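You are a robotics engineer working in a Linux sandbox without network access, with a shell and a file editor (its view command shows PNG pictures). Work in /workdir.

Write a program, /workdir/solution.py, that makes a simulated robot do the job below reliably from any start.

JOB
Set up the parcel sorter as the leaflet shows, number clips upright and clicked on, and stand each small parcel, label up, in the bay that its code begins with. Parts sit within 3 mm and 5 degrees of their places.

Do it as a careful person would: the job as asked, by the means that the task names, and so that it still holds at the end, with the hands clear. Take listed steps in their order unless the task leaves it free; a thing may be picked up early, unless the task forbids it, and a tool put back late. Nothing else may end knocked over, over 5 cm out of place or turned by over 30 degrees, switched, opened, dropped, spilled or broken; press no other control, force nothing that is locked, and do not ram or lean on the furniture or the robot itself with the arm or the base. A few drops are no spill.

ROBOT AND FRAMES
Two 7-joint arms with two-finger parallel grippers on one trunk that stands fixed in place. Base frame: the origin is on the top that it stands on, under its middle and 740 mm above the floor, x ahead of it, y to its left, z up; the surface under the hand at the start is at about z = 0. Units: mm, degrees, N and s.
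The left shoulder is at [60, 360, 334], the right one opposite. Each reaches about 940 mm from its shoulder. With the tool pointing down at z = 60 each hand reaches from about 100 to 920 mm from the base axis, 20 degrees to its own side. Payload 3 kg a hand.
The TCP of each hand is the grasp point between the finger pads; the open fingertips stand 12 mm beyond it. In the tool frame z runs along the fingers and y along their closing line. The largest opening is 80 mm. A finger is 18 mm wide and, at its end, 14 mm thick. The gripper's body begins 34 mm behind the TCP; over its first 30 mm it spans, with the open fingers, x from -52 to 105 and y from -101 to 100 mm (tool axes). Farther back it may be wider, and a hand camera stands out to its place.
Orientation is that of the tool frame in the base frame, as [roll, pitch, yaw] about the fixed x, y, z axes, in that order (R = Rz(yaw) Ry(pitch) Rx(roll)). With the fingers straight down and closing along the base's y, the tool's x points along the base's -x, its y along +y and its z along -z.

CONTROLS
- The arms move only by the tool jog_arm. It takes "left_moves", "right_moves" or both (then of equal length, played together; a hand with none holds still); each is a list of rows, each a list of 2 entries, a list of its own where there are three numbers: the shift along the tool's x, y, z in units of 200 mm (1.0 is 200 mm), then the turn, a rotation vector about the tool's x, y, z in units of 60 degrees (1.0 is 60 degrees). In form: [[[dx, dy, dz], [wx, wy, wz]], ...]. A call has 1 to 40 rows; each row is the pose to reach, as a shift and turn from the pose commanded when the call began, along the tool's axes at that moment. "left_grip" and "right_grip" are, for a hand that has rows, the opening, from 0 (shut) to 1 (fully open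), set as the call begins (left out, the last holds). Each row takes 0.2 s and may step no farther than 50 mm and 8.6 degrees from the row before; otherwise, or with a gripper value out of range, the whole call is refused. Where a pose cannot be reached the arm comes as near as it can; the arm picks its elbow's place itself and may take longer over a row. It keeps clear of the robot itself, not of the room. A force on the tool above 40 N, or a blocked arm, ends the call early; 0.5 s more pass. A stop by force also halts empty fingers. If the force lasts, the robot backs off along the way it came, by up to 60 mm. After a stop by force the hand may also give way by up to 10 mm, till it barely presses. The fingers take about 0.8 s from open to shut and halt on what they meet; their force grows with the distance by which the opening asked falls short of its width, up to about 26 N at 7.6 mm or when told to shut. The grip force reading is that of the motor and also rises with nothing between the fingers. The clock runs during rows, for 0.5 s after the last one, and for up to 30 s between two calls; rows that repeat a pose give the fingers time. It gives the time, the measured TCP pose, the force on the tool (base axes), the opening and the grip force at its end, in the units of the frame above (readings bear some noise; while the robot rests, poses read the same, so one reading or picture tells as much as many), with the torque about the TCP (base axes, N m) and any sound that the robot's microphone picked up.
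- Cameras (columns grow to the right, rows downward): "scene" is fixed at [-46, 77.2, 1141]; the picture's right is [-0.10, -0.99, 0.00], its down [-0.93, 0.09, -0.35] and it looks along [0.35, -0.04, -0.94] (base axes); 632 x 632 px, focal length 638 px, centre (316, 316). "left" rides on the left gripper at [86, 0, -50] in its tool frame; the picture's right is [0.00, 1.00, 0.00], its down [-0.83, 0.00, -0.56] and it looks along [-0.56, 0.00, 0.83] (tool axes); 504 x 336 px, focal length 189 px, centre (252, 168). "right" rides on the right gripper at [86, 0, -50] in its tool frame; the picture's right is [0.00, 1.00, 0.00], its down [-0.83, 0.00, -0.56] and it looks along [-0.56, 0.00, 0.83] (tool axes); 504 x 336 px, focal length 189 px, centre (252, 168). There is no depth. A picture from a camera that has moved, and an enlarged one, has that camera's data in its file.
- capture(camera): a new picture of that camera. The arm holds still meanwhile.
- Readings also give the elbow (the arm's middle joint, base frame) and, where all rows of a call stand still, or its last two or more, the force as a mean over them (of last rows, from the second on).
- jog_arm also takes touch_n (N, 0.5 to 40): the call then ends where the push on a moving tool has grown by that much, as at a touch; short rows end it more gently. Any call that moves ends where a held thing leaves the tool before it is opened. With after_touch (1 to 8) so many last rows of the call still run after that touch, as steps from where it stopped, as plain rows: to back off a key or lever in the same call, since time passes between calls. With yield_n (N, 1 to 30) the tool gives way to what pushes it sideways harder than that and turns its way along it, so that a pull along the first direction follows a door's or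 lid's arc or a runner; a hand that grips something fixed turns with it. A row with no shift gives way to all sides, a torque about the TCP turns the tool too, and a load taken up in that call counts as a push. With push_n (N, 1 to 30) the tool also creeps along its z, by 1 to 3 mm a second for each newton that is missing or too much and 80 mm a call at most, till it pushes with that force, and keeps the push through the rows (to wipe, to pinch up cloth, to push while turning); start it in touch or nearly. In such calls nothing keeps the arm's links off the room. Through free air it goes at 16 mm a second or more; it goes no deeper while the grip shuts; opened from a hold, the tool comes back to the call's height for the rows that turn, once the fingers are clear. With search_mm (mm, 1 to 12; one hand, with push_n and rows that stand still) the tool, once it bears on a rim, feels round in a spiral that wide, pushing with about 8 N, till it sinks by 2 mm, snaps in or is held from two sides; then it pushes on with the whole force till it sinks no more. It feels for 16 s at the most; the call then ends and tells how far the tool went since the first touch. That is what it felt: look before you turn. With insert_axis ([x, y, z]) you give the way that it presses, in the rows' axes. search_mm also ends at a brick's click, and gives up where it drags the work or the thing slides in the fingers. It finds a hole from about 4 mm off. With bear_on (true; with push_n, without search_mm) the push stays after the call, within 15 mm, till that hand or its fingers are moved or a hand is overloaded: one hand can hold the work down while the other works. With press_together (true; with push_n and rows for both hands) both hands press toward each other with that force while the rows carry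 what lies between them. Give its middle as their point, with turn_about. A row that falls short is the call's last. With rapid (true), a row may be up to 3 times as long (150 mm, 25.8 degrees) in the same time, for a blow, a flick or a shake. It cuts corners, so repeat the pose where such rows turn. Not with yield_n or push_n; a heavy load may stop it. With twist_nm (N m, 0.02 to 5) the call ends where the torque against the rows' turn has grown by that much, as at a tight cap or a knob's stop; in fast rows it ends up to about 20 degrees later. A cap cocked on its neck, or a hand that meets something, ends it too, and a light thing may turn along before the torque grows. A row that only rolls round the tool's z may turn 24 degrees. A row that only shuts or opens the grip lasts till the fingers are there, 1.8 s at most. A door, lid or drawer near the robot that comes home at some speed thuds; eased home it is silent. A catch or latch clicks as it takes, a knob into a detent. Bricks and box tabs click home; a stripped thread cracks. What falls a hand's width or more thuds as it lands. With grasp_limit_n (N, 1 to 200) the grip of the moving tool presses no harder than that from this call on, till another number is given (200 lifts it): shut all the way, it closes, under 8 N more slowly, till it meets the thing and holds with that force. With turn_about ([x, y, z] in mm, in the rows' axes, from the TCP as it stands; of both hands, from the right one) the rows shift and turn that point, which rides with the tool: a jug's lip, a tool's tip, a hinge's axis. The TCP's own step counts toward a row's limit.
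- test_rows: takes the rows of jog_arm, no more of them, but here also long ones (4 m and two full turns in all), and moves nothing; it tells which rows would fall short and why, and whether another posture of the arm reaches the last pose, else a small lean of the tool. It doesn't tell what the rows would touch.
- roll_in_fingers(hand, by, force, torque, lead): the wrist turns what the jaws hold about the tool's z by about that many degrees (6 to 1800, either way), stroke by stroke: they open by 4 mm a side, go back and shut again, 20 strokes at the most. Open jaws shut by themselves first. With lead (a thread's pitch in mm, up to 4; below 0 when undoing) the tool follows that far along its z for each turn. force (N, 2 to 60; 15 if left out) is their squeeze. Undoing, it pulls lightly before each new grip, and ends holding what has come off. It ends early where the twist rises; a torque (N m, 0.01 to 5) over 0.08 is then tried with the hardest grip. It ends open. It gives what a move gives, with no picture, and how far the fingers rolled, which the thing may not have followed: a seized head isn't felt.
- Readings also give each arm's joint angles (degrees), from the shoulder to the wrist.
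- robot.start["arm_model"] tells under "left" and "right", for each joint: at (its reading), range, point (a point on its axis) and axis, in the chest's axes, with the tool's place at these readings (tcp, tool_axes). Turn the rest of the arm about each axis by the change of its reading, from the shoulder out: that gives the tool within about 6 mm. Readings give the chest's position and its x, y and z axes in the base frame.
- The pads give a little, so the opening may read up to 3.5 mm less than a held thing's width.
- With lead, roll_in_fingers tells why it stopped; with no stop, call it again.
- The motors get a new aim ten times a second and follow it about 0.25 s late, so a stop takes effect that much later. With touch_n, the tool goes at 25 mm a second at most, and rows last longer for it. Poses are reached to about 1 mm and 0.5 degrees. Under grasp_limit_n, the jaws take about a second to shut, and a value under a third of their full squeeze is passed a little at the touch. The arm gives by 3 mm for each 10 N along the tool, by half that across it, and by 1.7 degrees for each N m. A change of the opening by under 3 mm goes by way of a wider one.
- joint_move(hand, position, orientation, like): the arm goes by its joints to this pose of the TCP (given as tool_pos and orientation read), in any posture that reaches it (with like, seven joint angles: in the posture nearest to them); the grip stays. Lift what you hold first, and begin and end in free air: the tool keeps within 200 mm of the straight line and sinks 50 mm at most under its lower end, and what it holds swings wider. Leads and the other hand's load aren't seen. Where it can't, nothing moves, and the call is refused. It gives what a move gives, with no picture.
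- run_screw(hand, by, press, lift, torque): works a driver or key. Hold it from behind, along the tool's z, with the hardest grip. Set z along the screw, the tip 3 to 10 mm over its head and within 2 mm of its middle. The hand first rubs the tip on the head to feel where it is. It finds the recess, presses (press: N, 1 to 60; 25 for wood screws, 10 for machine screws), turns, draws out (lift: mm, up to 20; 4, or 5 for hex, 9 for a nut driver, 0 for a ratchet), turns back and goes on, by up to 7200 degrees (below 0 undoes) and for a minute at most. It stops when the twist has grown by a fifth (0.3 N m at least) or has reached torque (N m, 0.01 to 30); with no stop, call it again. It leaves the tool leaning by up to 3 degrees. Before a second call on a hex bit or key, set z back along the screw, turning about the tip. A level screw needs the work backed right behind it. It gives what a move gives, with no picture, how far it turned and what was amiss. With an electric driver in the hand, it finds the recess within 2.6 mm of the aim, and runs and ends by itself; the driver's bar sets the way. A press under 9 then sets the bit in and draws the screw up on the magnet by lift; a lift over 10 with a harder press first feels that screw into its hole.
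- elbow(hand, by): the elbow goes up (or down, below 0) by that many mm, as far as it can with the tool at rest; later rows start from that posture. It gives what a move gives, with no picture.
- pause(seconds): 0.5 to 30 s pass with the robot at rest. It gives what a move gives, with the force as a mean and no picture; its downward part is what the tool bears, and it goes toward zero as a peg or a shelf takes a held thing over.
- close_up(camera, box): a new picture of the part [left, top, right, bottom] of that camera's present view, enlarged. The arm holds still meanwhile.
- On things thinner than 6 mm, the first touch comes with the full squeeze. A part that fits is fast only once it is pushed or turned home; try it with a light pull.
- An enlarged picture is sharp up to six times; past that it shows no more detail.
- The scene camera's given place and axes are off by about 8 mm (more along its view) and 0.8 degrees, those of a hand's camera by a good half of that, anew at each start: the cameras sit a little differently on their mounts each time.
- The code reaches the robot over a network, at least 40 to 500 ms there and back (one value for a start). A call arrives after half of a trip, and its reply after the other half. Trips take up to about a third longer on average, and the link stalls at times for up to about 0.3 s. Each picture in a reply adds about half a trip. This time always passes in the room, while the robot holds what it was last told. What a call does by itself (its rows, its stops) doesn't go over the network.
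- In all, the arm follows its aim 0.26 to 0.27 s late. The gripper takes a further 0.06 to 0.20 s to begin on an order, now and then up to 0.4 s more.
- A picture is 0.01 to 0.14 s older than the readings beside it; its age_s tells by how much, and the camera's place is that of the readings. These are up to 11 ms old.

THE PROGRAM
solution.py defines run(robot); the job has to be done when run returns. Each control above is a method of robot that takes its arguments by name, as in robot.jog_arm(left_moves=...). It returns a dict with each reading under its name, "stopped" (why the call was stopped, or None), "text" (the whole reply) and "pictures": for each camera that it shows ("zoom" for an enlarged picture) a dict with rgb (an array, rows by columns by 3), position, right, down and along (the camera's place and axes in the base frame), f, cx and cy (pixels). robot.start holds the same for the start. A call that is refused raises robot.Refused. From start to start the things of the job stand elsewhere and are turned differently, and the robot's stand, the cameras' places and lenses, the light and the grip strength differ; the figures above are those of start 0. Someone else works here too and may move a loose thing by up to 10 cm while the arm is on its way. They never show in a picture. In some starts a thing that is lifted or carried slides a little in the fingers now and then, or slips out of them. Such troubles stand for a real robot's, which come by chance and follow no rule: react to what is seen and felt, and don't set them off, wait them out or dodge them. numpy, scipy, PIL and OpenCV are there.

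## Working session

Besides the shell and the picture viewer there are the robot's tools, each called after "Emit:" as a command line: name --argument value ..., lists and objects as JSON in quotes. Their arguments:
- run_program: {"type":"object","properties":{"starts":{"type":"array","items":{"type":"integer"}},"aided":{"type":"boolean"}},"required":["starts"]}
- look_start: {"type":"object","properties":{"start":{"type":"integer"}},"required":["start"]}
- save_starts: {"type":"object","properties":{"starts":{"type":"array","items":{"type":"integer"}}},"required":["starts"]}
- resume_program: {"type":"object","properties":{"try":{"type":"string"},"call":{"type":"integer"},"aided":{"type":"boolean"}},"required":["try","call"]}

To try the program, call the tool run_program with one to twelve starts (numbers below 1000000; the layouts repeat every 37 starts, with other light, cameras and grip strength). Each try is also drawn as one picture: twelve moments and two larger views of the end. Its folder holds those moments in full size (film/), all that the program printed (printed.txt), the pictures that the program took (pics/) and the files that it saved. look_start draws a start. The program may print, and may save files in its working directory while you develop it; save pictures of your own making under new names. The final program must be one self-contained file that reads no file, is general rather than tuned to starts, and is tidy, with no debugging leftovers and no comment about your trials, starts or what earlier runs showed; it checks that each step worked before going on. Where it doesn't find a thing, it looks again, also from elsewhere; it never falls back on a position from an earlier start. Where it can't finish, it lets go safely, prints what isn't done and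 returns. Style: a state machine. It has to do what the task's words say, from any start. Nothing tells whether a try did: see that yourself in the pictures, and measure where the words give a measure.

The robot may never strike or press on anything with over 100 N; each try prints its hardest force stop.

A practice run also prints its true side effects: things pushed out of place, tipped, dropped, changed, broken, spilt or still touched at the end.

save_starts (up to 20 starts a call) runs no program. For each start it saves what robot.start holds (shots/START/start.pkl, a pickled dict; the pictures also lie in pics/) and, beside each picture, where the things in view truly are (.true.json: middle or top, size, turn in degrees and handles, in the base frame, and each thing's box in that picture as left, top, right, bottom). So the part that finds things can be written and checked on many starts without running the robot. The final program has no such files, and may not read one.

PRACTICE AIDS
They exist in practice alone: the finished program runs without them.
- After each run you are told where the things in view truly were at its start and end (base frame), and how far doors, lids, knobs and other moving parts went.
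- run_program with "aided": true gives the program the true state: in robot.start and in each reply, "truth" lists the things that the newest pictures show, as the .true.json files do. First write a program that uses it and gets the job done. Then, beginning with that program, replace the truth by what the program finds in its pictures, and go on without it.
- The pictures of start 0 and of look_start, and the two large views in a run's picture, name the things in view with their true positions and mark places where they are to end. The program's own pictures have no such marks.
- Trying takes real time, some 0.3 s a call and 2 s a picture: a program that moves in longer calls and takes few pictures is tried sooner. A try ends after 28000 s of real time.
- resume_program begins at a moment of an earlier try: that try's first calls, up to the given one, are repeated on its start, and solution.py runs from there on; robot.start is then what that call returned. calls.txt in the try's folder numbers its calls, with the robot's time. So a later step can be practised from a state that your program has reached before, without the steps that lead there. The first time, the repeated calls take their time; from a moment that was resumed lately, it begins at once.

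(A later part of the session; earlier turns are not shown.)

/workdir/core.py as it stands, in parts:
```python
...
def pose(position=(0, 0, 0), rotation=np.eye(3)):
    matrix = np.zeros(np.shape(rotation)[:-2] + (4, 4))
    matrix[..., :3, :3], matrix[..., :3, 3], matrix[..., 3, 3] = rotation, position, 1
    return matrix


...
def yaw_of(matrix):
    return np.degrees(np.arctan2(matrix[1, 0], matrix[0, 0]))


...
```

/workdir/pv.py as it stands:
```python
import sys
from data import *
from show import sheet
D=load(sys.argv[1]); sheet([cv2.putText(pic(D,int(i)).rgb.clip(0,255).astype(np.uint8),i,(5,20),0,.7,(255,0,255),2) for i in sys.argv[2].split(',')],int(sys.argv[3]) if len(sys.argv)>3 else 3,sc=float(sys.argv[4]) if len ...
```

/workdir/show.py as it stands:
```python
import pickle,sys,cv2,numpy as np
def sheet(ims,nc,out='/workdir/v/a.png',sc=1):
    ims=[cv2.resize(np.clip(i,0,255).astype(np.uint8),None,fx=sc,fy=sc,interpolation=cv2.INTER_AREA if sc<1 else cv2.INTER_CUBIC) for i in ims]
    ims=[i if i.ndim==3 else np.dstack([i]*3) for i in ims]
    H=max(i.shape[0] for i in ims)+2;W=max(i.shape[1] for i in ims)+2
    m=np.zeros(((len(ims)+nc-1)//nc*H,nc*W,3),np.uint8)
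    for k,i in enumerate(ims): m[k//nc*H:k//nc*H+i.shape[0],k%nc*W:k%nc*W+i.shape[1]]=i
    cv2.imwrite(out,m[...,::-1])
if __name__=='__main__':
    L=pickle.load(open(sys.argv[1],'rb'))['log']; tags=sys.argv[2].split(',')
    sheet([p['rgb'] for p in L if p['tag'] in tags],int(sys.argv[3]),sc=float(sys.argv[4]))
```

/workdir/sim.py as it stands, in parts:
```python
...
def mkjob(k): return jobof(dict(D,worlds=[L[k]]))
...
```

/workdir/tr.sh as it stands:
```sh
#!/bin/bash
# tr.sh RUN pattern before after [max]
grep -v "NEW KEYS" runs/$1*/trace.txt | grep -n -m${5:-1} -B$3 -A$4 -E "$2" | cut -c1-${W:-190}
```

Emit:
run_program --starts '[203,206,211,212,213,217,218,219,220,221]'

```text
start 203: the program ran to its end; ended at 1467 s after 1016 calls; force stops 0; side effects: none; picture: runs/045_start203/film.png
truly, at the start (base frame, mm): short divider middle [296.0, 102.0, 22.0], turned 0.0 degrees; short divider middle [296.0, 64.0, 22.0], turned 0.0 degrees; short divider middle [296.0, 26.0, 22.0], turned 0.0 degrees; short divider middle [296.0, -12.0, 22.0], turned 0.0 degrees; long divider middle [466.0, -245.0, 22.0], turned -90.0 degrees; small parcel middle [426.0, -753.0, 31.0], turned 88.0 degrees; small parcel middle [566.0, -643.0, 36.0], turned 16.0 degrees; small parcel middle [521.0, -537.0, 28.0], turned 169.0 degrees; small parcel middle [196.0, -471.0, 34.0], turned -34.0 degrees; small parcel middle [404.0, -529.0, 29.0], turned 157.0 degrees; small parcel middle [208.0, -598.0, 38.0], turned -102.0 degrees; number clip middle [77.0, 62.0, 10.0], turned -175.0 degrees; number clip middle [445.0, 115.0, 10.0], turned 141.0 degrees; number clip middle [453.0, 182.0, 10.0], turned -69.0 degrees; number clip middle [428.0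, -157.0, 10.0], turned 174.0 degrees; number clip middle [430.0, -196.0, 10.0], turned 28.0 degrees
truly, at the end (base frame, mm): short divider middle [312.0, -403.0, 24.0], turned 0.0 degrees; short divider middle [312.0, -298.0, 24.0], turned 0.0 degrees; short divider middle [312.0, -193.0, 24.0], turned 0.0 degrees; short divider middle [298.0, -51.0, 9.0], turned -4.0 degrees; long divider middle [312.0, -246.0, 24.0], turned -90.0 degrees; small parcel middle [347.0, -140.0, 37.0], turned -90.0 degrees; small parcel middle [349.0, -245.0, 42.0], turned -90.0 degrees; small parcel middle [347.0, -350.0, 34.0], turned -90.0 degrees; small parcel middle [275.0, -140.0, 40.0], turned -90.0 degrees; small parcel middle [275.0, -245.0, 35.0], turned -90.0 degrees; small parcel middle [277.0, -350.0, 44.0], turned -90.0 degrees; number clip middle [388.0, -112.0, 52.0], turned -90.0 degrees; number clip middle [388.0, -217.0, 52.0], turned -90.0 degrees; number clip middle [388.0, -322.0, 52.0], turned -90.0 degrees; number clip middle [234.0, -112.0, 52.0], turned -90.0 degrees; number clip middle [234.0, -217.0, 52.0], turned -90.0 degrees
Setback: short divider 1 slipped out of the fingers.
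Setback: short divider 1 slipped out of the fingers.
Setback: short divider 1 is not to be seen.
Setback: short divider 1 is not to be seen.
Setback: the hand met something on its way to clip 4.
Setback: the fingers did not shut on clip 5.
Setback: there is no clear way for the right arm.
Setback: parcel 4 slipped out of the fingers.
Setback: parcel 1 does not sit as it should.
Not done: short divider 1.
calls 1016 pics 215 t 1467.4

start 206: the program ran to its end; ended at 1199 s after 677 calls; force stops 0; side effects: none; picture: runs/045_start206/film.png
truly, at the start (base frame, mm): short divider middle [296.0, -98.0, 22.0], turned 0.0 degrees; short divider middle [296.0, -136.0, 22.0], turned 0.0 degrees; short divider middle [296.0, -174.0, 22.0], turned 0.0 degrees; short divider middle [296.0, -212.0, 22.0], turned 0.0 degrees; long divider middle [466.0, -445.0, 22.0], turned -90.0 degrees; small parcel middle [348.0, -865.0, 31.0], turned -44.0 degrees; small parcel middle [558.0, -818.0, 36.0], turned -9.0 degrees; small parcel middle [254.0, -694.0, 28.0], turned -8.0 degrees; small parcel middle [528.0, -691.0, 34.0], turned -171.0 degrees; small parcel middle [60.0, -619.0, 29.0], turned 166.0 degrees; small parcel middle [186.0, -965.0, 38.0], turned -21.0 degrees; number clip middle [431.0, -239.0, 10.0], turned 125.0 degrees; number clip middle [440.0, -83.0, 10.0], turned 74.0 degrees; number clip middle [435.0, -184.0, 10.0], turned -117.0 degrees; number clip middle [178.0, -184.0, 10.0], turned 117.0 degrees; number clip middle [509.0, -206.0, 10.0], turned 76.0 degrees
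truly, at the end (base frame, mm): short divider middle [310.0, -602.0, 24.0], turned 180.0 degrees; short divider middle [311.0, -497.0, 24.0], turned 0.0 degrees; short divider middle [311.0, -392.0, 24.0], turned 0.0 degrees; short divider middle [311.0, -287.0, 24.0], turned 0.0 degrees; long divider middle [310.0, -446.0, 24.0], turned -90.0 degrees; small parcel middle [347.0, -340.0, 37.0], turned -90.0 degrees; small parcel middle [348.0, -445.0, 42.0], turned -90.0 degrees; small parcel middle [346.0, -550.0, 34.0], turned -90.0 degrees; small parcel middle [276.0, -340.0, 40.0], turned -90.0 degrees; small parcel middle [275.0, -445.0, 35.0], turned -90.0 degrees; small parcel middle [275.0, -550.0, 44.0], turned -90.0 degrees; number clip middle [388.0, -312.0, 52.0], turned -90.0 degrees; number clip middle [388.0, -417.0, 52.0], turned -90.0 degrees; number clip middle [388.0, -522.0, 52.0], turned -90.0 degrees; number clip middle [234.0, -312.0, 52.0], turned -91.0 degrees; number clip middle [234.0, -417.0, 52.0], turned -90.0 degrees
calls 677 pics 114 t 1198.4

start 211: the program ran to its end; ended at 1349 s after 840 calls; force stops 1, the hardest at 44 N; side effects: none; picture: runs/045_start211/film.png
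truly, at the start (base frame, mm): short divider middle [246.0, 402.0, 22.0], turned 0.0 degrees; short divider middle [246.0, 364.0, 22.0], turned 0.0 degrees; short divider middle [246.0, 326.0, 22.0], turned 0.0 degrees; short divider middle [246.0, 288.0, 22.0], turned 0.0 degrees; long divider middle [416.0, 55.0, 22.0], turned -90.0 degrees; small parcel middle [225.0, -207.0, 31.0], turned 72.0 degrees; small parcel middle [430.0, -248.0, 36.0], turned -95.0 degrees; small parcel middle [101.0, 71.0, 28.0], turned 17.0 degrees; small parcel middle [306.0, -350.0, 34.0], turned 60.0 degrees; small parcel middle [81.0, -192.0, 29.0], turned -102.0 degrees; small parcel middle [539.0, -421.0, 38.0], turned 152.0 degrees; number clip middle [400.0, 288.0, 10.0], turned -156.0 degrees; number clip middle [450.0, 382.0, 10.0], turned -5.0 degrees; number clip middle [452.0, 201.0, 10.0], turned -129.0 degrees; number clip middle [369.0, 108.0, 10.0], turned 101.0 degrees; number clip middle [580.0, 391.0, 10.0], turned 106.0 degrees
truly, at the end (base frame, mm): short divider middle [261.0, -103.0, 24.0], turned 0.0 degrees; short divider middle [261.0, 2.0, 24.0], turned 0.0 degrees; short divider middle [261.0, 107.0, 24.0], turned 0.0 degrees; short divider middle [260.0, 212.0, 24.0], turned 0.0 degrees; long divider middle [261.0, 55.0, 24.0], turned -90.0 degrees; small parcel middle [297.0, 159.0, 37.0], turned -90.0 degrees; small parcel middle [297.0, 54.0, 42.0], turned -90.0 degrees; small parcel middle [296.0, -50.0, 34.0], turned -90.0 degrees; small parcel middle [225.0, 159.0, 40.0], turned -90.0 degrees; small parcel middle [225.0, 55.0, 35.0], turned -90.0 degrees; small parcel middle [224.0, -50.0, 44.0], turned -90.0 degrees; number clip middle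 [338.0, 188.0, 52.0], turned -90.0 degrees; number clip middle [338.0, 83.0, 52.0], turned -90.0 degrees; number clip middle [338.0, -22.0, 52.0], turned -90.0 degrees; number clip middle [184.0, 188.0, 52.0], turned -89.0 degrees; number clip middle [184.0, 83.0, 52.0], turned -90.0 degrees
Setback: the left arm does not move smoothly here.
Setback: the left arm does not reach parcel 3.
Setback: parcel 3 slipped out of the fingers.
solution.py:2221: UserWarning: Gimbal lock detected. Setting third angle to zero since it is not possible to uniquely determine all angles.
  say(n,*[show(x) for x in a],'->',show(r),'cpu%.1f'%(time.process_time()-t))
solution.py:2115: UserWarning: Gimbal lock detected. Setting third angle to zero since it is not possible to uniquely determine all angles.
  self.skills.put(self.transfer.put, self.transfer.goal, self.transfer.final)
calls 840 pics 152 t 1349.1

start 212: the program ran to its end; ended at 1283 s after 773 calls; force stops 0; side effects: none; picture: runs/045_start212/film.png
truly, at the start (base frame, mm): short divider middle [296.0, 302.0, 22.0], turned 0.0 degrees; short divider middle [296.0, 264.0, 22.0], turned 0.0 degrees; short divider middle [296.0, 226.0, 22.0], turned 0.0 degrees; short divider middle [296.0, 188.0, 22.0], turned 0.0 degrees; long divider middle [466.0, -45.0, 22.0], turned -90.0 degrees; small parcel middle [431.0, -461.0, 31.0], turned -42.0 degrees; small parcel middle [573.0, -452.0, 36.0], turned 141.0 degrees; small parcel middle [52.0, -172.0, 28.0], turned -25.0 degrees; small parcel middle [530.0, -348.0, 34.0], turned -12.0 degrees; small parcel middle [325.0, -344.0, 29.0], turned 53.0 degrees; small parcel middle [208.0, -427.0, 38.0], turned 160.0 degrees; number clip middle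 [513.0, 217.0, 10.0], turned -30.0 degrees; number clip middle [178.0, 118.0, 10.0], turned -149.0 degrees; number clip middle [440.0, 283.0, 10.0], turned -128.0 degrees; number clip middle [179.0, 48.0, 10.0], turned -61.0 degrees; number clip middle [433.0, 138.0, 10.0], turned 39.0 degrees
truly, at the end (base frame, mm): short divider middle [310.0, -203.0, 24.0], turned 0.0 degrees; short divider middle [311.0, -97.0, 24.0], turned 0.0 degrees; short divider middle [311.0, 8.0, 24.0], turned 0.0 degrees; short divider middle [310.0, 113.0, 24.0], turned 0.0 degrees; long divider middle [311.0, -45.0, 24.0], turned -90.0 degrees; small parcel middle [347.0, 60.0, 37.0], turned -90.0 degrees; small parcel middle [348.0, -45.0, 42.0], turned -90.0 degrees; small parcel middle [347.0, -150.0, 34.0], turned -90.0 degrees; small parcel middle [275.0, 60.0, 40.0], turned -90.0 degrees; small parcel middle [275.0, -45.0, 35.0], turned -90.0 degrees; small parcel middle [275.0, -151.0, 44.0], turned -90.0 degrees; number clip middle [388.0, 88.0, 52.0], turned -90.0 degrees; number clip middle [388.0, -17.0, 52.0], turned -90.0 degrees; number clip middle [388.0, -122.0, 52.0], turned -90.0 degrees; number clip middle [234.0, 88.0, 52.0], turned -90.0 degrees; number clip middle [234.0, -17.0, 52.0], turned -90.0 degrees
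Setback: parcel 4 does not go into its place.
calls 773 pics 144 t 1283.2

start 213: the program ran to its end; ended at 1245 s after 738 calls; force stops 0; side effects: none; picture: runs/045_start213/film.png
truly, at the start (base frame, mm): short divider middle [296.0, 202.0, 22.0], turned 0.0 degrees; short divider middle [296.0, 164.0, 22.0], turned 0.0 degrees; short divider middle [296.0, 126.0, 22.0], turned 0.0 degrees; short divider middle [296.0, 88.0, 22.0], turned 0.0 degrees; long divider middle [466.0, -145.0, 22.0], turned -90.0 degrees; small parcel middle [397.0, -496.0, 31.0], turned -60.0 degrees; small parcel middle [527.0, -492.0, 36.0], turned -19.0 degrees; small parcel middle [249.0, -399.0, 28.0], turned -40.0 degrees; small parcel middle [413.0, -368.0, 34.0], turned -179.0 degrees; small parcel middle [422.0, -219.0, 29.0], turned 90.0 degrees; small parcel middle [110.0, -476.0, 38.0], turned -157.0 degrees; number clip middle [504.0, -76.0, 10.0], turned 160.0 degrees; number clip middle [447.0, 205.0, 10.0], turned -54.0 degrees; number clip middle [148.0, -70.0, 10.0], turned 0.0 degrees; number clip middle [481.0, 73.0, 10.0], turned -108.0 degrees; number clip middle [546.0, 258.0, 10.0], turned -43.0 degrees
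truly, at the end (base frame, mm): short divider middle [311.0, -302.0, 24.0], turned 0.0 degrees; short divider middle [311.0, -197.0, 24.0], turned 0.0 degrees; short divider middle [311.0, -92.0, 24.0], turned 0.0 degrees; short divider middle [311.0, 13.0, 24.0], turned 0.0 degrees; long divider middle [311.0, -145.0, 24.0], turned -90.0 degrees; small parcel middle [347.0, -40.0, 37.0], turned -90.0 degrees; small parcel middle [349.0, -145.0, 42.0], turned -90.0 degrees; small parcel middle [347.0, -250.0, 34.0], turned -90.0 degrees; small parcel middle [276.0, -39.0, 40.0], turned -90.0 degrees; small parcel middle [274.0, -145.0, 35.0], turned -90.0 degrees; small parcel middle [276.0, -251.0, 44.0], turned -90.0 degrees; number clip middle [388.0, -12.0, 52.0], turned -91.0 degrees; number clip middle [388.0, -117.0, 52.0], turned -90.0 degrees; number clip middle [388.0, -222.0, 52.0], turned -90.0 degrees; number clip middle [234.0, -12.0, 52.0], turned -90.0 degrees; number clip middle [234.0, -117.0, 52.0], turned -90.0 degrees
Setback: parcel 4 slipped out of the fingers.
Setback: parcel 5 slipped out of the fingers.
solution.py:2221: UserWarning: Gimbal lock detected. Setting third angle to zero since it is not possible to uniquely determine all angles.
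  say(n,*[show(x) for x in a],'->',show(r),'cpu%.1f'%(time.process_time()-t))
solution.py:2115: UserWarning: Gimbal lock detected. Setting third angle to zero since it is not possible to uniquely determine all angles.
  self.skills.put(self.transfer.put, self.transfer.goal, self.transfer.final)
Setback: parcel 5 slipped out of the fingers.
calls 738 pics 151 t 1245.2

start 217: the program ran to its end; ended at 1207 s after 775 calls; force stops 0; side effects: none; picture: runs/045_start217/film.png
truly, at the start (base frame, mm): short divider middle [296.0, 2.0, 22.0], turned 0.0 degrees; short divider middle [296.0, -36.0, 22.0], turned 0.0 degrees; short divider middle [296.0, -74.0, 22.0], turned 0.0 degrees; short divider middle [296.0, -112.0, 22.0], turned 0.0 degrees; long divider middle [466.0, -345.0, 22.0], turned -90.0 degrees; small parcel middle [274.0, -792.0, 31.0], turned 89.0 degrees; small parcel middle [544.0, -682.0, 36.0], turned -77.0 degrees; small parcel middle [416.0, -615.0, 34.0], turned -177.0 degrees; small parcel middle [430.0, -810.0, 29.0], turned -103.0 degrees; small parcel middle [127.0, -681.0, 38.0], turned 44.0 degrees; number clip middle [557.0, -67.0, 10.0], turned 153.0 degrees; number clip middle [136.0, -235.0, 10.0], turned 136.0 degrees; number clip middle [469.0, -99.0, 10.0], turned -91.0 degrees; number clip middle [426.0, -297.0, 10.0], turned 159.0 degrees; number clip middle [398.0, -107.0, 10.0], turned 86.0 degrees; number clip middle [503.0, -47.0, 10.0], turned 18.0 degrees
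truly, at the end (base frame, mm): short divider middle [311.0, -502.0, 24.0], turned 0.0 degrees; short divider middle [311.0, -397.0, 24.0], turned 0.0 degrees; short divider middle [311.0, -292.0, 24.0], turned 0.0 degrees; short divider middle [311.0, -187.0, 24.0], turned 0.0 degrees; long divider middle [312.0, -344.0, 24.0], turned -90.0 degrees; small parcel middle [347.0, -241.0, 37.0], turned -90.0 degrees; small parcel middle [349.0, -344.0, 42.0], turned -90.0 degrees; small parcel middle [347.0, -449.0, 34.0], turned -90.0 degrees; small parcel middle [275.0, -240.0, 40.0], turned -90.0 degrees; small parcel middle [274.0, -345.0, 35.0], turned -90.0 degrees; small parcel middle [275.0, -451.0, 44.0], turned -90.0 degrees; number clip middle [388.0, -212.0, 52.0], turned -90.0 degrees; number clip middle [388.0, -317.0, 52.0], turned -90.0 degrees; number clip middle [388.0, -422.0, 52.0], turned -91.0 degrees; number clip middle [234.0, -212.0, 52.0], turned -89.0 degrees; number clip middle [234.0, -317.0, 52.0], turned -90.0 degrees
calls 775 pics 122 t 1207.1

start 218: the program ran to its end; ended at 946 s after 645 calls; force stops 0; side effects: none; picture: runs/045_start218/film.png
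truly, at the start (base frame, mm): short divider middle [296.0, -98.0, 22.0], turned 0.0 degrees; short divider middle [296.0, -136.0, 22.0], turned 0.0 degrees; short divider middle [296.0, -174.0, 22.0], turned 0.0 degrees; short divider middle [296.0, -212.0, 22.0], turned 0.0 degrees; long divider middle [466.0, -445.0, 22.0], turned -90.0 degrees; small parcel middle [414.0, -786.0, 31.0], turned -86.0 degrees; small parcel middle [137.0, -864.0, 36.0], turned 82.0 degrees; small parcel middle [303.0, -777.0, 28.0], turned -67.0 degrees; small parcel middle [365.0, -918.0, 34.0], turned 137.0 degrees; small parcel middle [399.0, -665.0, 29.0], turned 99.0 degrees; small parcel middle [101.0, -556.0, 38.0], turned -28.0 degrees; number clip middle [407.0, -168.0, 10.0], turned -29.0 degrees; number clip middle [435.0, -344.0, 10.0], turned -81.0 degrees; number clip middle [413.0, -274.0, 10.0], turned -106.0 degrees; number clip middle [538.0, -113.0, 10.0], turned -158.0 degrees; number clip middle [541.0, -64.0, 10.0], turned 46.0 degrees
truly, at the end (base frame, mm): short divider middle [312.0, -602.0, 24.0], turned 0.0 degrees; short divider middle [312.0, -497.0, 24.0], turned 0.0 degrees; short divider middle [311.0, -392.0, 24.0], turned 0.0 degrees; short divider middle [311.0, -287.0, 24.0], turned 0.0 degrees; long divider middle [311.0, -445.0, 24.0], turned -90.0 degrees; small parcel middle [348.0, -341.0, 37.0], turned -90.0 degrees; small parcel middle [348.0, -445.0, 42.0], turned -90.0 degrees; small parcel middle [347.0, -551.0, 34.0], turned -90.0 degrees; small parcel middle [276.0, -340.0, 40.0], turned -90.0 degrees; small parcel middle [274.0, -446.0, 35.0], turned -89.0 degrees; small parcel middle [275.0, -550.0, 44.0], turned -90.0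 degrees; number clip middle [388.0, -312.0, 52.0], turned -91.0 degrees; number clip middle [388.0, -417.0, 52.0], turned -90.0 degrees; number clip middle [388.0, -522.0, 52.0], turned -90.0 degrees; number clip middle [234.0, -312.0, 52.0], turned -90.0 degrees; number clip middle [234.0, -417.0, 52.0], turned -90.0 degrees
calls 645 pics 107 t 946.1

start 219: the program ran to its end; ended at 1213 s after 756 calls; force stops 0; side effects: none; picture: runs/045_start219/film.png
truly, at the start (base frame, mm): short divider middle [296.0, 502.0, 22.0], turned 0.0 degrees; short divider middle [296.0, 464.0, 22.0], turned 0.0 degrees; short divider middle [296.0, 426.0, 22.0], turned 0.0 degrees; short divider middle [296.0, 388.0, 22.0], turned 0.0 degrees; long divider middle [466.0, 155.0, 22.0], turned -90.0 degrees; small parcel middle [491.0, -159.0, 31.0], turned -94.0 degrees; small parcel middle [330.0, -250.0, 36.0], turned -46.0 degrees; small parcel middle [424.0, 76.0, 28.0], turned -88.0 degrees; small parcel middle [112.0, 60.0, 34.0], turned -151.0 degrees; small parcel middle [71.0, -188.0, 29.0], turned 171.0 degrees; small parcel middle [201.0, -129.0, 38.0], turned 56.0 degrees; number clip middle [462.0, 405.0, 10.0], turned 103.0 degrees; number clip middle [553.0, 435.0, 10.0], turned 97.0 degrees; number clip middle [416.0, 361.0, 10.0], turned -178.0 degrees; number clip middle [521.0, 550.0, 10.0], turned 99.0 degrees; number clip middle [457.0, 500.0, 10.0], turned -159.0 degrees
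truly, at the end (base frame, mm): short divider middle [311.0, -3.0, 24.0], turned 0.0 degrees; short divider middle [311.0, 102.0, 24.0], turned 0.0 degrees; short divider middle [311.0, 207.0, 24.0], turned 0.0 degrees; short divider middle [311.0, 312.0, 24.0], turned 0.0 degrees; long divider middle [311.0, 155.0, 24.0], turned -90.0 degrees; small parcel middle [347.0, 260.0, 37.0], turned -90.0 degrees; small parcel middle [348.0, 155.0, 42.0], turned -90.0 degrees; small parcel middle [346.0, 50.0, 34.0], turned -90.0 degrees; small parcel middle [275.0, 260.0, 40.0], turned -91.0 degrees; small parcel middle [275.0, 154.0, 35.0], turned -90.0 degrees; small parcel middle [275.0, 49.0, 44.0], turned -90.0 degrees; number clip middle [388.0, 288.0, 52.0], turned -90.0 degrees; number clip middle [388.0, 183.0, 52.0], turned -90.0 degrees; number clip middle [388.0, 78.0, 52.0], turned -90.0 degrees; number clip middle [234.0, 288.0, 52.0], turned -91.0 degrees; number clip middle [234.0, 183.0, 52.0], turned -90.0 degrees
Setback: the fingers did not shut on clip 4.
calls 756 pics 129 t 1212.9

start 220: the program ran to its end; ended at 1201 s after 820 calls; force stops 0; side effects: none; picture: runs/045_start220/film.png
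truly, at the start (base frame, mm): short divider middle [296.0, -98.0, 22.0], turned 0.0 degrees; short divider middle [296.0, -136.0, 22.0], turned 0.0 degrees; short divider middle [296.0, -174.0, 22.0], turned 0.0 degrees; short divider middle [296.0, -212.0, 22.0], turned 0.0 degrees; long divider middle [466.0, -445.0, 22.0], turned -90.0 degrees; small parcel middle [301.0, -939.0, 31.0], turned 72.0 degrees; small parcel middle [436.0, -885.0, 36.0], turned 55.0 degrees; small parcel middle [45.0, -611.0, 28.0], turned 33.0 degrees; small parcel middle [410.0, -710.0, 34.0], turned -139.0 degrees; small parcel middle [547.0, -798.0, 29.0], turned 63.0 degrees; small parcel middle [189.0, -833.0, 38.0], turned -152.0 degrees; number clip middle [448.0, -203.0, 10.0], turned -127.0 degrees; number clip middle [435.0, -147.0, 10.0], turned 45.0 degrees; number clip middle [528.0, 6.0, 10.0], turned -40.0 degrees; number clip middle [167.0, -504.0, 10.0], turned -175.0 degrees; number clip middle [493.0, -58.0, 10.0], turned -169.0 degrees
truly, at the end (base frame, mm): short divider middle [312.0, -603.0, 24.0], turned -180.0 degrees; short divider middle [311.0, -498.0, 24.0], turned 0.0 degrees; short divider middle [311.0, -393.0, 24.0], turned 0.0 degrees; short divider middle [311.0, -288.0, 24.0], turned 0.0 degrees; long divider middle [311.0, -446.0, 24.0], turned -90.0 degrees; small parcel middle [348.0, -342.0, 37.0], turned -90.0 degrees; small parcel middle [347.0, -445.0, 42.0], turned -90.0 degrees; small parcel middle [347.0, -550.0, 34.0], turned -90.0 degrees; small parcel middle [276.0, -340.0, 40.0], turned -90.0 degrees; small parcel middle [275.0, -445.0, 35.0], turned -90.0 degrees; small parcel middle [275.0, -551.0, 44.0], turned -90.0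 degrees; number clip middle [388.0, -312.0, 52.0], turned -90.0 degrees; number clip middle [388.0, -417.0, 52.0], turned -90.0 degrees; number clip middle [388.0, -522.0, 52.0], turned -90.0 degrees; number clip middle [234.0, -312.0, 52.0], turned -90.0 degrees; number clip middle [234.0, -417.0, 52.0], turned -90.0 degrees
Setback: short divider 1 slipped out of the fingers.
Setback: there is no clear way for the right arm.
Setback: parcel 1 slipped out of the fingers.
Setback: parcel 1 slipped out of the fingers.
calls 820 pics 159 t 1201.4

start 221: the program ran to its end; ended at 1283 s after 771 calls; force stops 0; side effects: none; picture: runs/045_start221/film.png
truly, at the start (base frame, mm): short divider middle [296.0, 502.0, 22.0], turned 0.0 degrees; short divider middle [296.0, 464.0, 22.0], turned 0.0 degrees; short divider middle [296.0, 426.0, 22.0], turned 0.0 degrees; short divider middle [296.0, 388.0, 22.0], turned 0.0 degrees; long divider middle [466.0, 155.0, 22.0], turned -90.0 degrees; small parcel middle [276.0, -302.0, 31.0], turned -36.0 degrees; small parcel middle [457.0, -357.0, 36.0], turned 95.0 degrees; small parcel middle [422.0, -62.0, 28.0], turned 87.0 degrees; small parcel middle [204.0, -186.0, 34.0], turned 110.0 degrees; small parcel middle [372.0, -169.0, 29.0], turned 168.0 degrees; small parcel middle [522.0, -140.0, 38.0], turned -110.0 degrees; number clip middle [433.0, 266.0, 10.0], turned 129.0 degrees; number clip middle [424.0, 472.0, 10.0], turned 47.0 degrees; number clip middle [585.0, 582.0, 10.0], turned 50.0 degrees; number clip middle [300.0, 530.0, 10.0], turned 1.0 degrees; number clip middle [549.0, 431.0, 10.0], turned -59.0 degrees
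truly, at the end (base frame, mm): short divider middle [310.0, -2.0, 24.0], turned 0.0 degrees; short divider middle [311.0, 103.0, 24.0], turned 0.0 degrees; short divider middle [311.0, 208.0, 24.0], turned 0.0 degrees; short divider middle [311.0, 313.0, 24.0], turned 0.0 degrees; long divider middle [311.0, 156.0, 24.0], turned -90.0 degrees; small parcel middle [347.0, 260.0, 37.0], turned -90.0 degrees; small parcel middle [349.0, 155.0, 42.0], turned -90.0 degrees; small parcel middle [347.0, 50.0, 34.0], turned -90.0 degrees; small parcel middle [276.0, 261.0, 40.0], turned -90.0 degrees; small parcel middle [274.0, 156.0, 35.0], turned -90.0 degrees; small parcel middle [275.0, 49.0, 44.0], turned -90.0 degrees; number clip middle [388.0, 288.0, 52.0], turned -90.0 degrees; number clip middle [388.0, 183.0, 52.0], turned -90.0 degrees; number clip middle [388.0, 78.0, 52.0], turned -90.0 degrees; number clip middle [234.0, 288.0, 52.0], turned -90.0 degrees; number clip middle [234.0, 183.0, 52.0], turned -90.0 degrees
Setback: long divider slipped out of the fingers.
Setback: the fingers did not shut on parcel 3.
Setback: parcel 5 slipped out of the fingers.
calls 771 pics 149 t 1283.2
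```

```bash
cd /workdir; F='s/F \[.*M \[[^]]*\]//'; W=400 ./tr.sh 045_start203 "SETBACK short divider 1 slipped" 9 8 2 | sed "$F" | cut -c1-170; W=260 ./tr.sh 045_start211 "SETBACK the left arm does not move" 9 1;  W=200 ./tr.sh 045_start211 "SETBACK the left arm does not reach" 8 0
```

```text
71-  #63 t88 joint l [296.3 -11.5 107.9] w 80.2     [ 54   8   3 149  -1  23  59]
72-  #64 pic31 close_up
73-confirm left short divider 1 -> True cpu0.0
74-  #65 t90 jog_a l [296.5 -11.5 107.9] w 17.2  {'left_grip': 0.2125}   
75-  #66 t94 jog_a l [295.7 -10.8  36.4] w 17.2  {'touch_n': 5}   
76-  #67 t94 jog_a l [296.5 -10.4  34. ] w 17.2  {'touch_n': 5}   
77-  #68 t96 jog_a l [296.6 -11.2  34.6] w 4.7  {'left_grip': 0.0}   
78-held_pose left P[ 0.1  0.  12.6][180.   -0.2 180. ] -> P[ 0.1  0.  12.6][180.   -0.2 180. ] cpu0.0
79-  #69 t98 jog_a l [296.9 -10.9 107.1] w 0.0   stopped in row 7 (left hand): the held thing left the tool; the commanded pose is now the measured one  [ 50   8   7 149 
80:take SETBACK short divider 1 slipped out of the fingers
81-PRINT Setback: short divider 1 slipped out of the fingers.
82-  #70 t100 jog_a l [295.7 -11.5 128.3] w 0.0     
83-  #71 t101 jog_a l [295.7 -11.5 128.2] w 79.8  {'left_grip': 1.0}   
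84-  #72 t103 joint l [354.3  47.8 330.3] w 79.8     [ 50 -11  -8 129  13  78  37]
85-  #73 pic32 close_up
86-confirm left short divider 2 -> True cpu0.0
87-  #74 pic33 close_up
88-confirm left short divider 3 -> True cpu0.0
--
98-  #79 t107 joint l [296.8 -11.8 107.7] w 79.8     [ 50   8   7 149  -2  23  59]
99-  #80 pic37 close_up
100-confirm left short divider 1 -> True cpu0.0
101-  #81 t110 jog_a l [296.9 -12.  107.9] w 16.6  {'left_grip': 0.2125}   
102-  #82 t113 jog_a l [296.1 -12.2  36.1] w 16.6  {'touch_n': 5}   
103-  #83 t114 jog_a l [296.1 -11.9  33.8] w 16.6  {'touch_n': 5}   
104-  #84 t115 jog_a l [296.1 -12.   34. ] w 4.7  {'left_grip': 0.0}   
105-held_pose left P[-0.5  0.  12. ][180.    0.1 180. ] -> P[-0.5  0.  12. ][180.    0.1 180. ] cpu0.0
106-  #85 t117 jog_a l [296.7 -11.3 106.8] w 0.0     
107:take SETBACK short divider 1 slipped out of the fingers
108-PRINT Setback: short divider 1 slipped out of the fingers.
109-  #86 t118 jog_a l [296.9 -11.8 108.5] w 0.0   stopped in row 2 (left hand): the held thing left the tool; the commanded pose is now the measured one  [ 50   8   7 14
110-  #87 t120 jog_a l [296.7 -11.5 107.8] w 79.8  {'left_grip': 1.0}   
111-  #88 t122 joint l [354.4  47.4 330.2] w 79.8     [ 51 -11 -10 129  12  78  37]
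112-  #89 pic38 close_up
113-confirm left short divider 2 -> True cpu0.0
114-  #90 pic39 close_up
115-confirm left short divider 3 -> True cpu0.0
498-  #411 t646 joint l [182.9  82.7 329.8] w 27.4 F [ 0.1 -0.8  0.7] M [-3  0  0]    [  68  -46   -2  159   -1   67 -113]
499-  #412 t648 joint l [183.3  82.8 103.1] w 27.0 F [ 0.  -0.2 -0.5] M [1 2 1]    [118 -14 -64 171 -40  20 -87]
500-  #413 pic60 close_up
501-held_pose left P[-2.3 -0.3  6.7][179.9   0.1  89.6] -> P[-1.1 -0.4  6.8][-179.5    0.2   89.8] cpu0.0
502-  #414 t649 jog_a l [184.6  82.6 103.1] w 27.0 F [ 0.8 -0.7 -0.2] M [ 1 -2 -3]    
503-  #415 t651 jog_a l [184.2  84.1  74.7] w 27.0 F [ 0.   0.1 -0.1] M [ 0 -3 -1] {'touch_n': 3}   
504-  #416 t653 jog_a l [184.1  83.   71.1] w 27.0 F [-0.9  0.   0.9] M [-1  3  1]    
505-  #417 t654 jog_a l [184.   82.9  69. ] w 27.0 F [-0.1 -0.5 -0.1] M [ 1  1 -1]    
506-  #418 t655 jog_a l [184.3  82.3  69.1] w 27.0 F [ 0.2 -0.6  2.2] M [ 8 -3 -1]  stopped in row 2 (left hand): the force on the tool passed its limit at 44 N (the readings are from after the   [ 132    4  -58  171   23    8 -130]
507:put SETBACK the left arm does not move smoothly here
508-PRINT Setback: the left arm does not move smoothly here.
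660-confirm left parcel 2 -> True cpu0.0
661-plan parcel 3 -> T(parcel 3 left grasp P[ 6.   0.  27.5][180.   0.   0.] cost 11.0 pick 8.6 open 66 put 1.2 open 56 goal P[296.1 -50.1  33.3][  0.   0. -90.]) cpu1.4
662-  #537 t855 joint l [106.6  72.4 153. ] w 79.7 F [ 0.1 -0.3  0.1] M [-1 -2 -3]    [128 -40 -63 171 -55  44 -47]
663-  #538 pic80 close_up
664-confirm left parcel 3 -> True cpu0.0
665-  #539 t857 jog_a l [106.8  73.6 153.2] w 66.0 F [ 0.8 -0.2  0.2] M [-1  0  0] {'left_grip': 0.825}   
666-  #540 t861 jog_a l [107.8  74.6  70.5] w 66.0 F [ 0.4 -0.4  0.1] M [ 0 -1  2] {'touch_n': 5}   
667-  #541 t862 jog_a l [107.6  73.9  70.4] w 66.0 F [ 0.4 -0.1  0.2] M [-1  3 -1] {'touch_n': 5}   
668:take SETBACK the left arm does not reach parcel 3
```

```bash
cd /workdir && sed -n '115,135p' runs/045_start203/trace.txt | grep -v joint | cut -c1-100; python pv.py 045_start203 41,42,43,44,45,46 3 0.8
```

```text
confirm left short divider 3 -> True cpu0.0
  #91 pic40 close_up
confirm left short divider 4 -> True cpu0.0
  #92 pic41 close_up
confirm left clip 6 -> True cpu0.0
measure  -> None cpu0.2
  #94 pic42 close_up
  #99 pic43 close_up
  #104 pic44 close_up
  #106 pic45 close_up
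```

View /workdir/v/a.png

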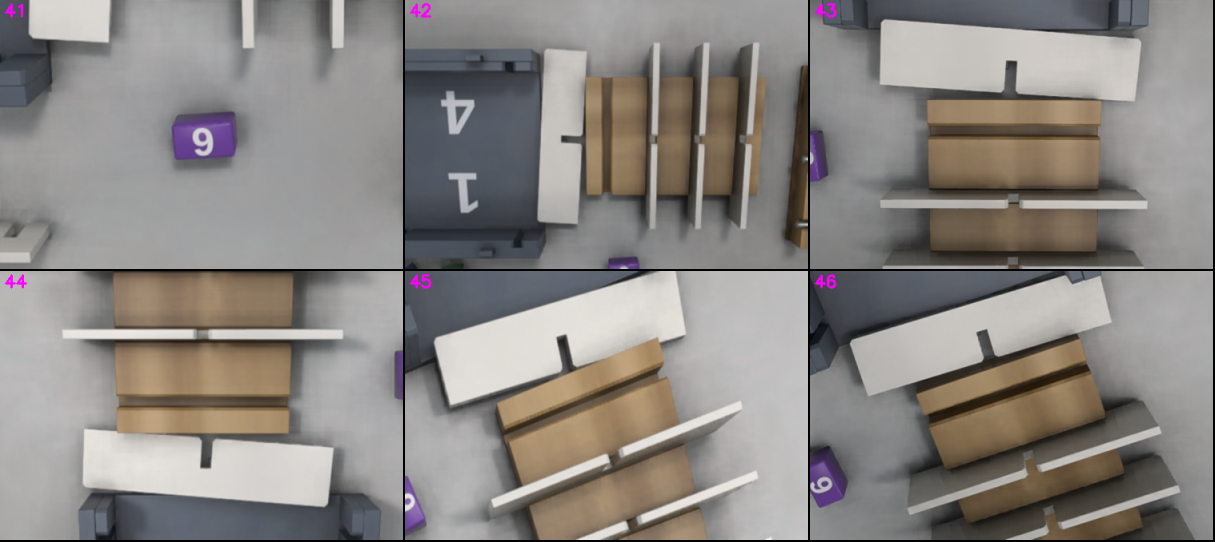

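```bash
cd /workdir && cat why.py; cat > t3.py <<'E'
from sim import *
for k in (30,31):
    W=mkjob(k).world
    print(k,W.tray[:2,3],'; '.join('%s %s'%(p,np.r_[p.pose[:2,3],yaw_of(p.pose)].round()) for p in W.parts if not p.is_divider and p.pose is not None))
E
python t3.py; F='s/F \[.*M \[[^]]*\]//'; for r in 220 221; do W=400 ./tr.sh 045_start$r "SETBACK.*divider.* slipped" 2 0 2 | sed "$F" | cut -c1-170; done
```

```text
from sim import *
import collections
def why(k,i):
    job=mkjob(k); W=job.world; P=job.planner; N=P.navigator; part=W.parts[i]
    for p in W.parts:
        if p.step<part.step: p.pose=p.places(W.tray)[0]
    O=W.obstacles([part]); c=collections.Counter(); best={}
    print(k,part,part.pose[:2,3].round(),'tray',(inverse(W.tray)@part.pose)[:2,3].round(),'leaf',(inverse(W.leaflet)@part.pose)[:2,3].round(),'yaw',round(yaw_of(part.pose)))
    for g in grasps(part,part.pose):
        tool=part.pose@g.tip@g.tool
        if not P.room(part,part.pose,tool,O):
            palm=apply(tool,PALM); w=2*np.abs(apply(inverse(tool)@part.pose,corners(part.size))[:,Y]).max()
            if palm[:,2].min()<5 or apply(tool,finger_points(20))[:,Z].min()<1.4: continue
            a,b=O.clearance(palm)-2.5,O.clearance(apply(tool,finger_points(w+5)))-1.5
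            c['palm' if a<b else 'finger']+=1
            if min(a,b)>best.get('room',(-99,))[0]: best['room']=(round(min(a,b),1),round(a,1),round(b,1),round(g.cost,1),g.width)
            continue
        for h in job.hands:
            arm=h.arm; Q,s=arm.postures(tool)
            if not len(Q) or not len(arm.postures(raised(tool,48))[0]): c[h.name,'noik']+=1; continue
            S=arm.spheres(Q); links=S[:,arm.LINKS]; idle=N.other(h)
            a=sphere_gap(S[:,arm.TRUNK],S[:,arm.DISTAL]); b=O.clearance(links[...,:3],links[...,3]); d=np.max([sphere_gap(S,idle.arm.parked_spheres(k)) for k in PARKS],0)
            m=np.minimum(np.minimum(a-12,b-8),d-33); j=m.argmax()
            c[h.name,'ok' if m[j]>0 else ['self','bench','other'][np.argmin([a[j]-12,b[j]-8,d[j]-33])]]+=1
            if m[j]>best.get(h.name,(-999,))[0]: best[h.name]=(m[j].round(),'self/bench/other',a[j].round(),b[j].round(),d[j].round(),Q[j].round(),tool[:3,2])
    print('  ',dict(c))
    for k in best: print('   ',k,*best[k])
if __name__=='__main__':
    for a in sys.argv[1:]:
        k,n=a.split(':'); why(int(k),{'C':4,'P':10,'S':-1,'L':4}[n[0]]+int(n[1]))
30 [260.85  55.  ] clip 1 [622. 380.  40.]; clip 2 [135. 170. 102.]; clip 3 [ 381.  283. -173.]; clip 4 [437. 328.  22.]; clip 5 [392. 384.  92.]; parcel 1 [   5. -234. -177.]; parcel 2 [ 431. -227.  130.]; parcel 3 [  32. -133.   -3.]; parcel 4 [ 433. -367.   63.]; parcel 5 [ 317. -194.   19.]; parcel 6 [ 232. -380.  -67.]
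31 [310.85 -45.  ] clip 1 [551. 188.  59.]; clip 2 [ 137.  129. -157.]; clip 3 [465. 286.  84.]; clip 4 [172. -92. 130.]; clip 5 [131. 262.  36.]; parcel 1 [ 410. -386.   93.]; parcel 2 [ 271. -443.   46.]; parcel 3 [ 311. -557.   20.]; parcel 4 [ 577. -397.   -6.]; parcel 5 [ 127. -179.  120.]; parcel 6 [ 304. -329.  154.]
91-held_pose left P[-0.3  0.  11.8][180.   0. 180.] -> P[-0.3  0.  11.8][180.   0. 180.] cpu0.0
92-  #79 t121 jog_a l [ 295.7 -211.8  101.2] w 0.0   stopped in row 7 (left hand): the held thing left the tool; the commanded pose is now the measured one  [ 65  31   3 
93:take SETBACK short divider 1 slipped out of the fingers
241-held_pose right P[-1.4  0.  12.3][180.    0.2 180. ] -> P[-1.4  0.  12.3][180.    0.2 180. ] cpu0.0
242-  #204 t331 jog_a r [461.8 153.7  98.1] w 0.0   stopped in row 7 (right hand): the held thing left the tool; the commanded pose is now the measured one  [ 50  34   2 
243:take SETBACK long divider slipped out of the fingers
```

Emit:
look_start --start 31

```text
t: 0.0
left_tool_pos: [550.8, 369.4, 310.6]
left_orientation: [-180.0, 0.0, 180.0]
left_ft_force: [0.6, -0.5, -0.9]
left_moment: [0.05, -0.01, -0.03]
left_width: 80.0
left_grip_force: 0.2
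left_joint angles: [-1.3, -8.2, 0.2, 131.3, 0.0, 56.9, -1.1]
left_elbow: [95.6, 360.7, 658.9]
right_tool_pos: [495.7, -146.1, 334.3]
right_orientation: [-180.0, 0.0, -179.9]
right_ft_force: [-0.1, -0.1, 0.7]
right_moment: [-0.03, 0.0, 0.01]
right_width: 80.1
right_grip_force: 0.1
right_joint angles: [17.1, -10.7, 8.6, 130.3, 1.8, 60.3, 24.7]
right_elbow: [77.3, -339.7, 659.4]
chest position: [-0.2, 0.0, 334.2]
chest axes: [[1.0, 0.0004, 0.0], [-0.0004, 1.0, 0.0], [0.0, 0.0, 1.0]]
pictures: runs/046_start31/pics/000_scene.png, runs/046_start31/pics/000_right.png, runs/046_start31/pics/000_left.png
```

```bash
cd /workdir && ls && wc -l src/*.py && ls runs | tail -20
```

```text
S.pkl
__pycache__
arm.py
build.py
cal.py
core.py
core_sim.py
data.py
dev_c.py
dev_d.py
dev_drop.py
dev_log.py
dev_q.py
dev_s.py
dev_survey.py
dev_x.py
digits.npy
ds.py
e.py
ed.py
ed2.py
fall.py
fall2.py
fallfit.pkl
falls.pkl
fit.py
fit2.py
flip.py
fv.py
grid.py
kin.py
lay.py
layouts.pkl
lib.py
mont.py
mont2.py
mount4.npy
mounts.pkl
p18.txt
p28.txt
pairs.pkl
pics
prof.py
pv.py
ref.py
runs
shots
show.py
sim.py
sim1.txt
sim2.txt
sim3.txt
sim4.txt
sim5.txt
solution.py
src
start0
stats.py
t.py
t2.py
t3.py
tile.py
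top.py
tr.sh
v
verdict.py
why.py
   103 src/a_geometry.py
   156 src/b_kit.py
   128 src/c_arm.py
   186 src/d_hand.py
   160 src/e_planner.py
   421 src/e_transfer.py
   151 src/f_edges.py
   189 src/g_looks.py
    60 src/h_mover.py
   254 src/i_eyes.py
   194 src/j_skills.py
   176 src/k_job.py
  2178 total
043_start190
043_start194
043_start205
043_start207
043_start208
043_start210
044_start201
044_start204
044_start214
045_start203
045_start206
045_start211
045_start212
045_start213
045_start217
045_start218
045_start219
045_start220
045_start221
046_start31
```

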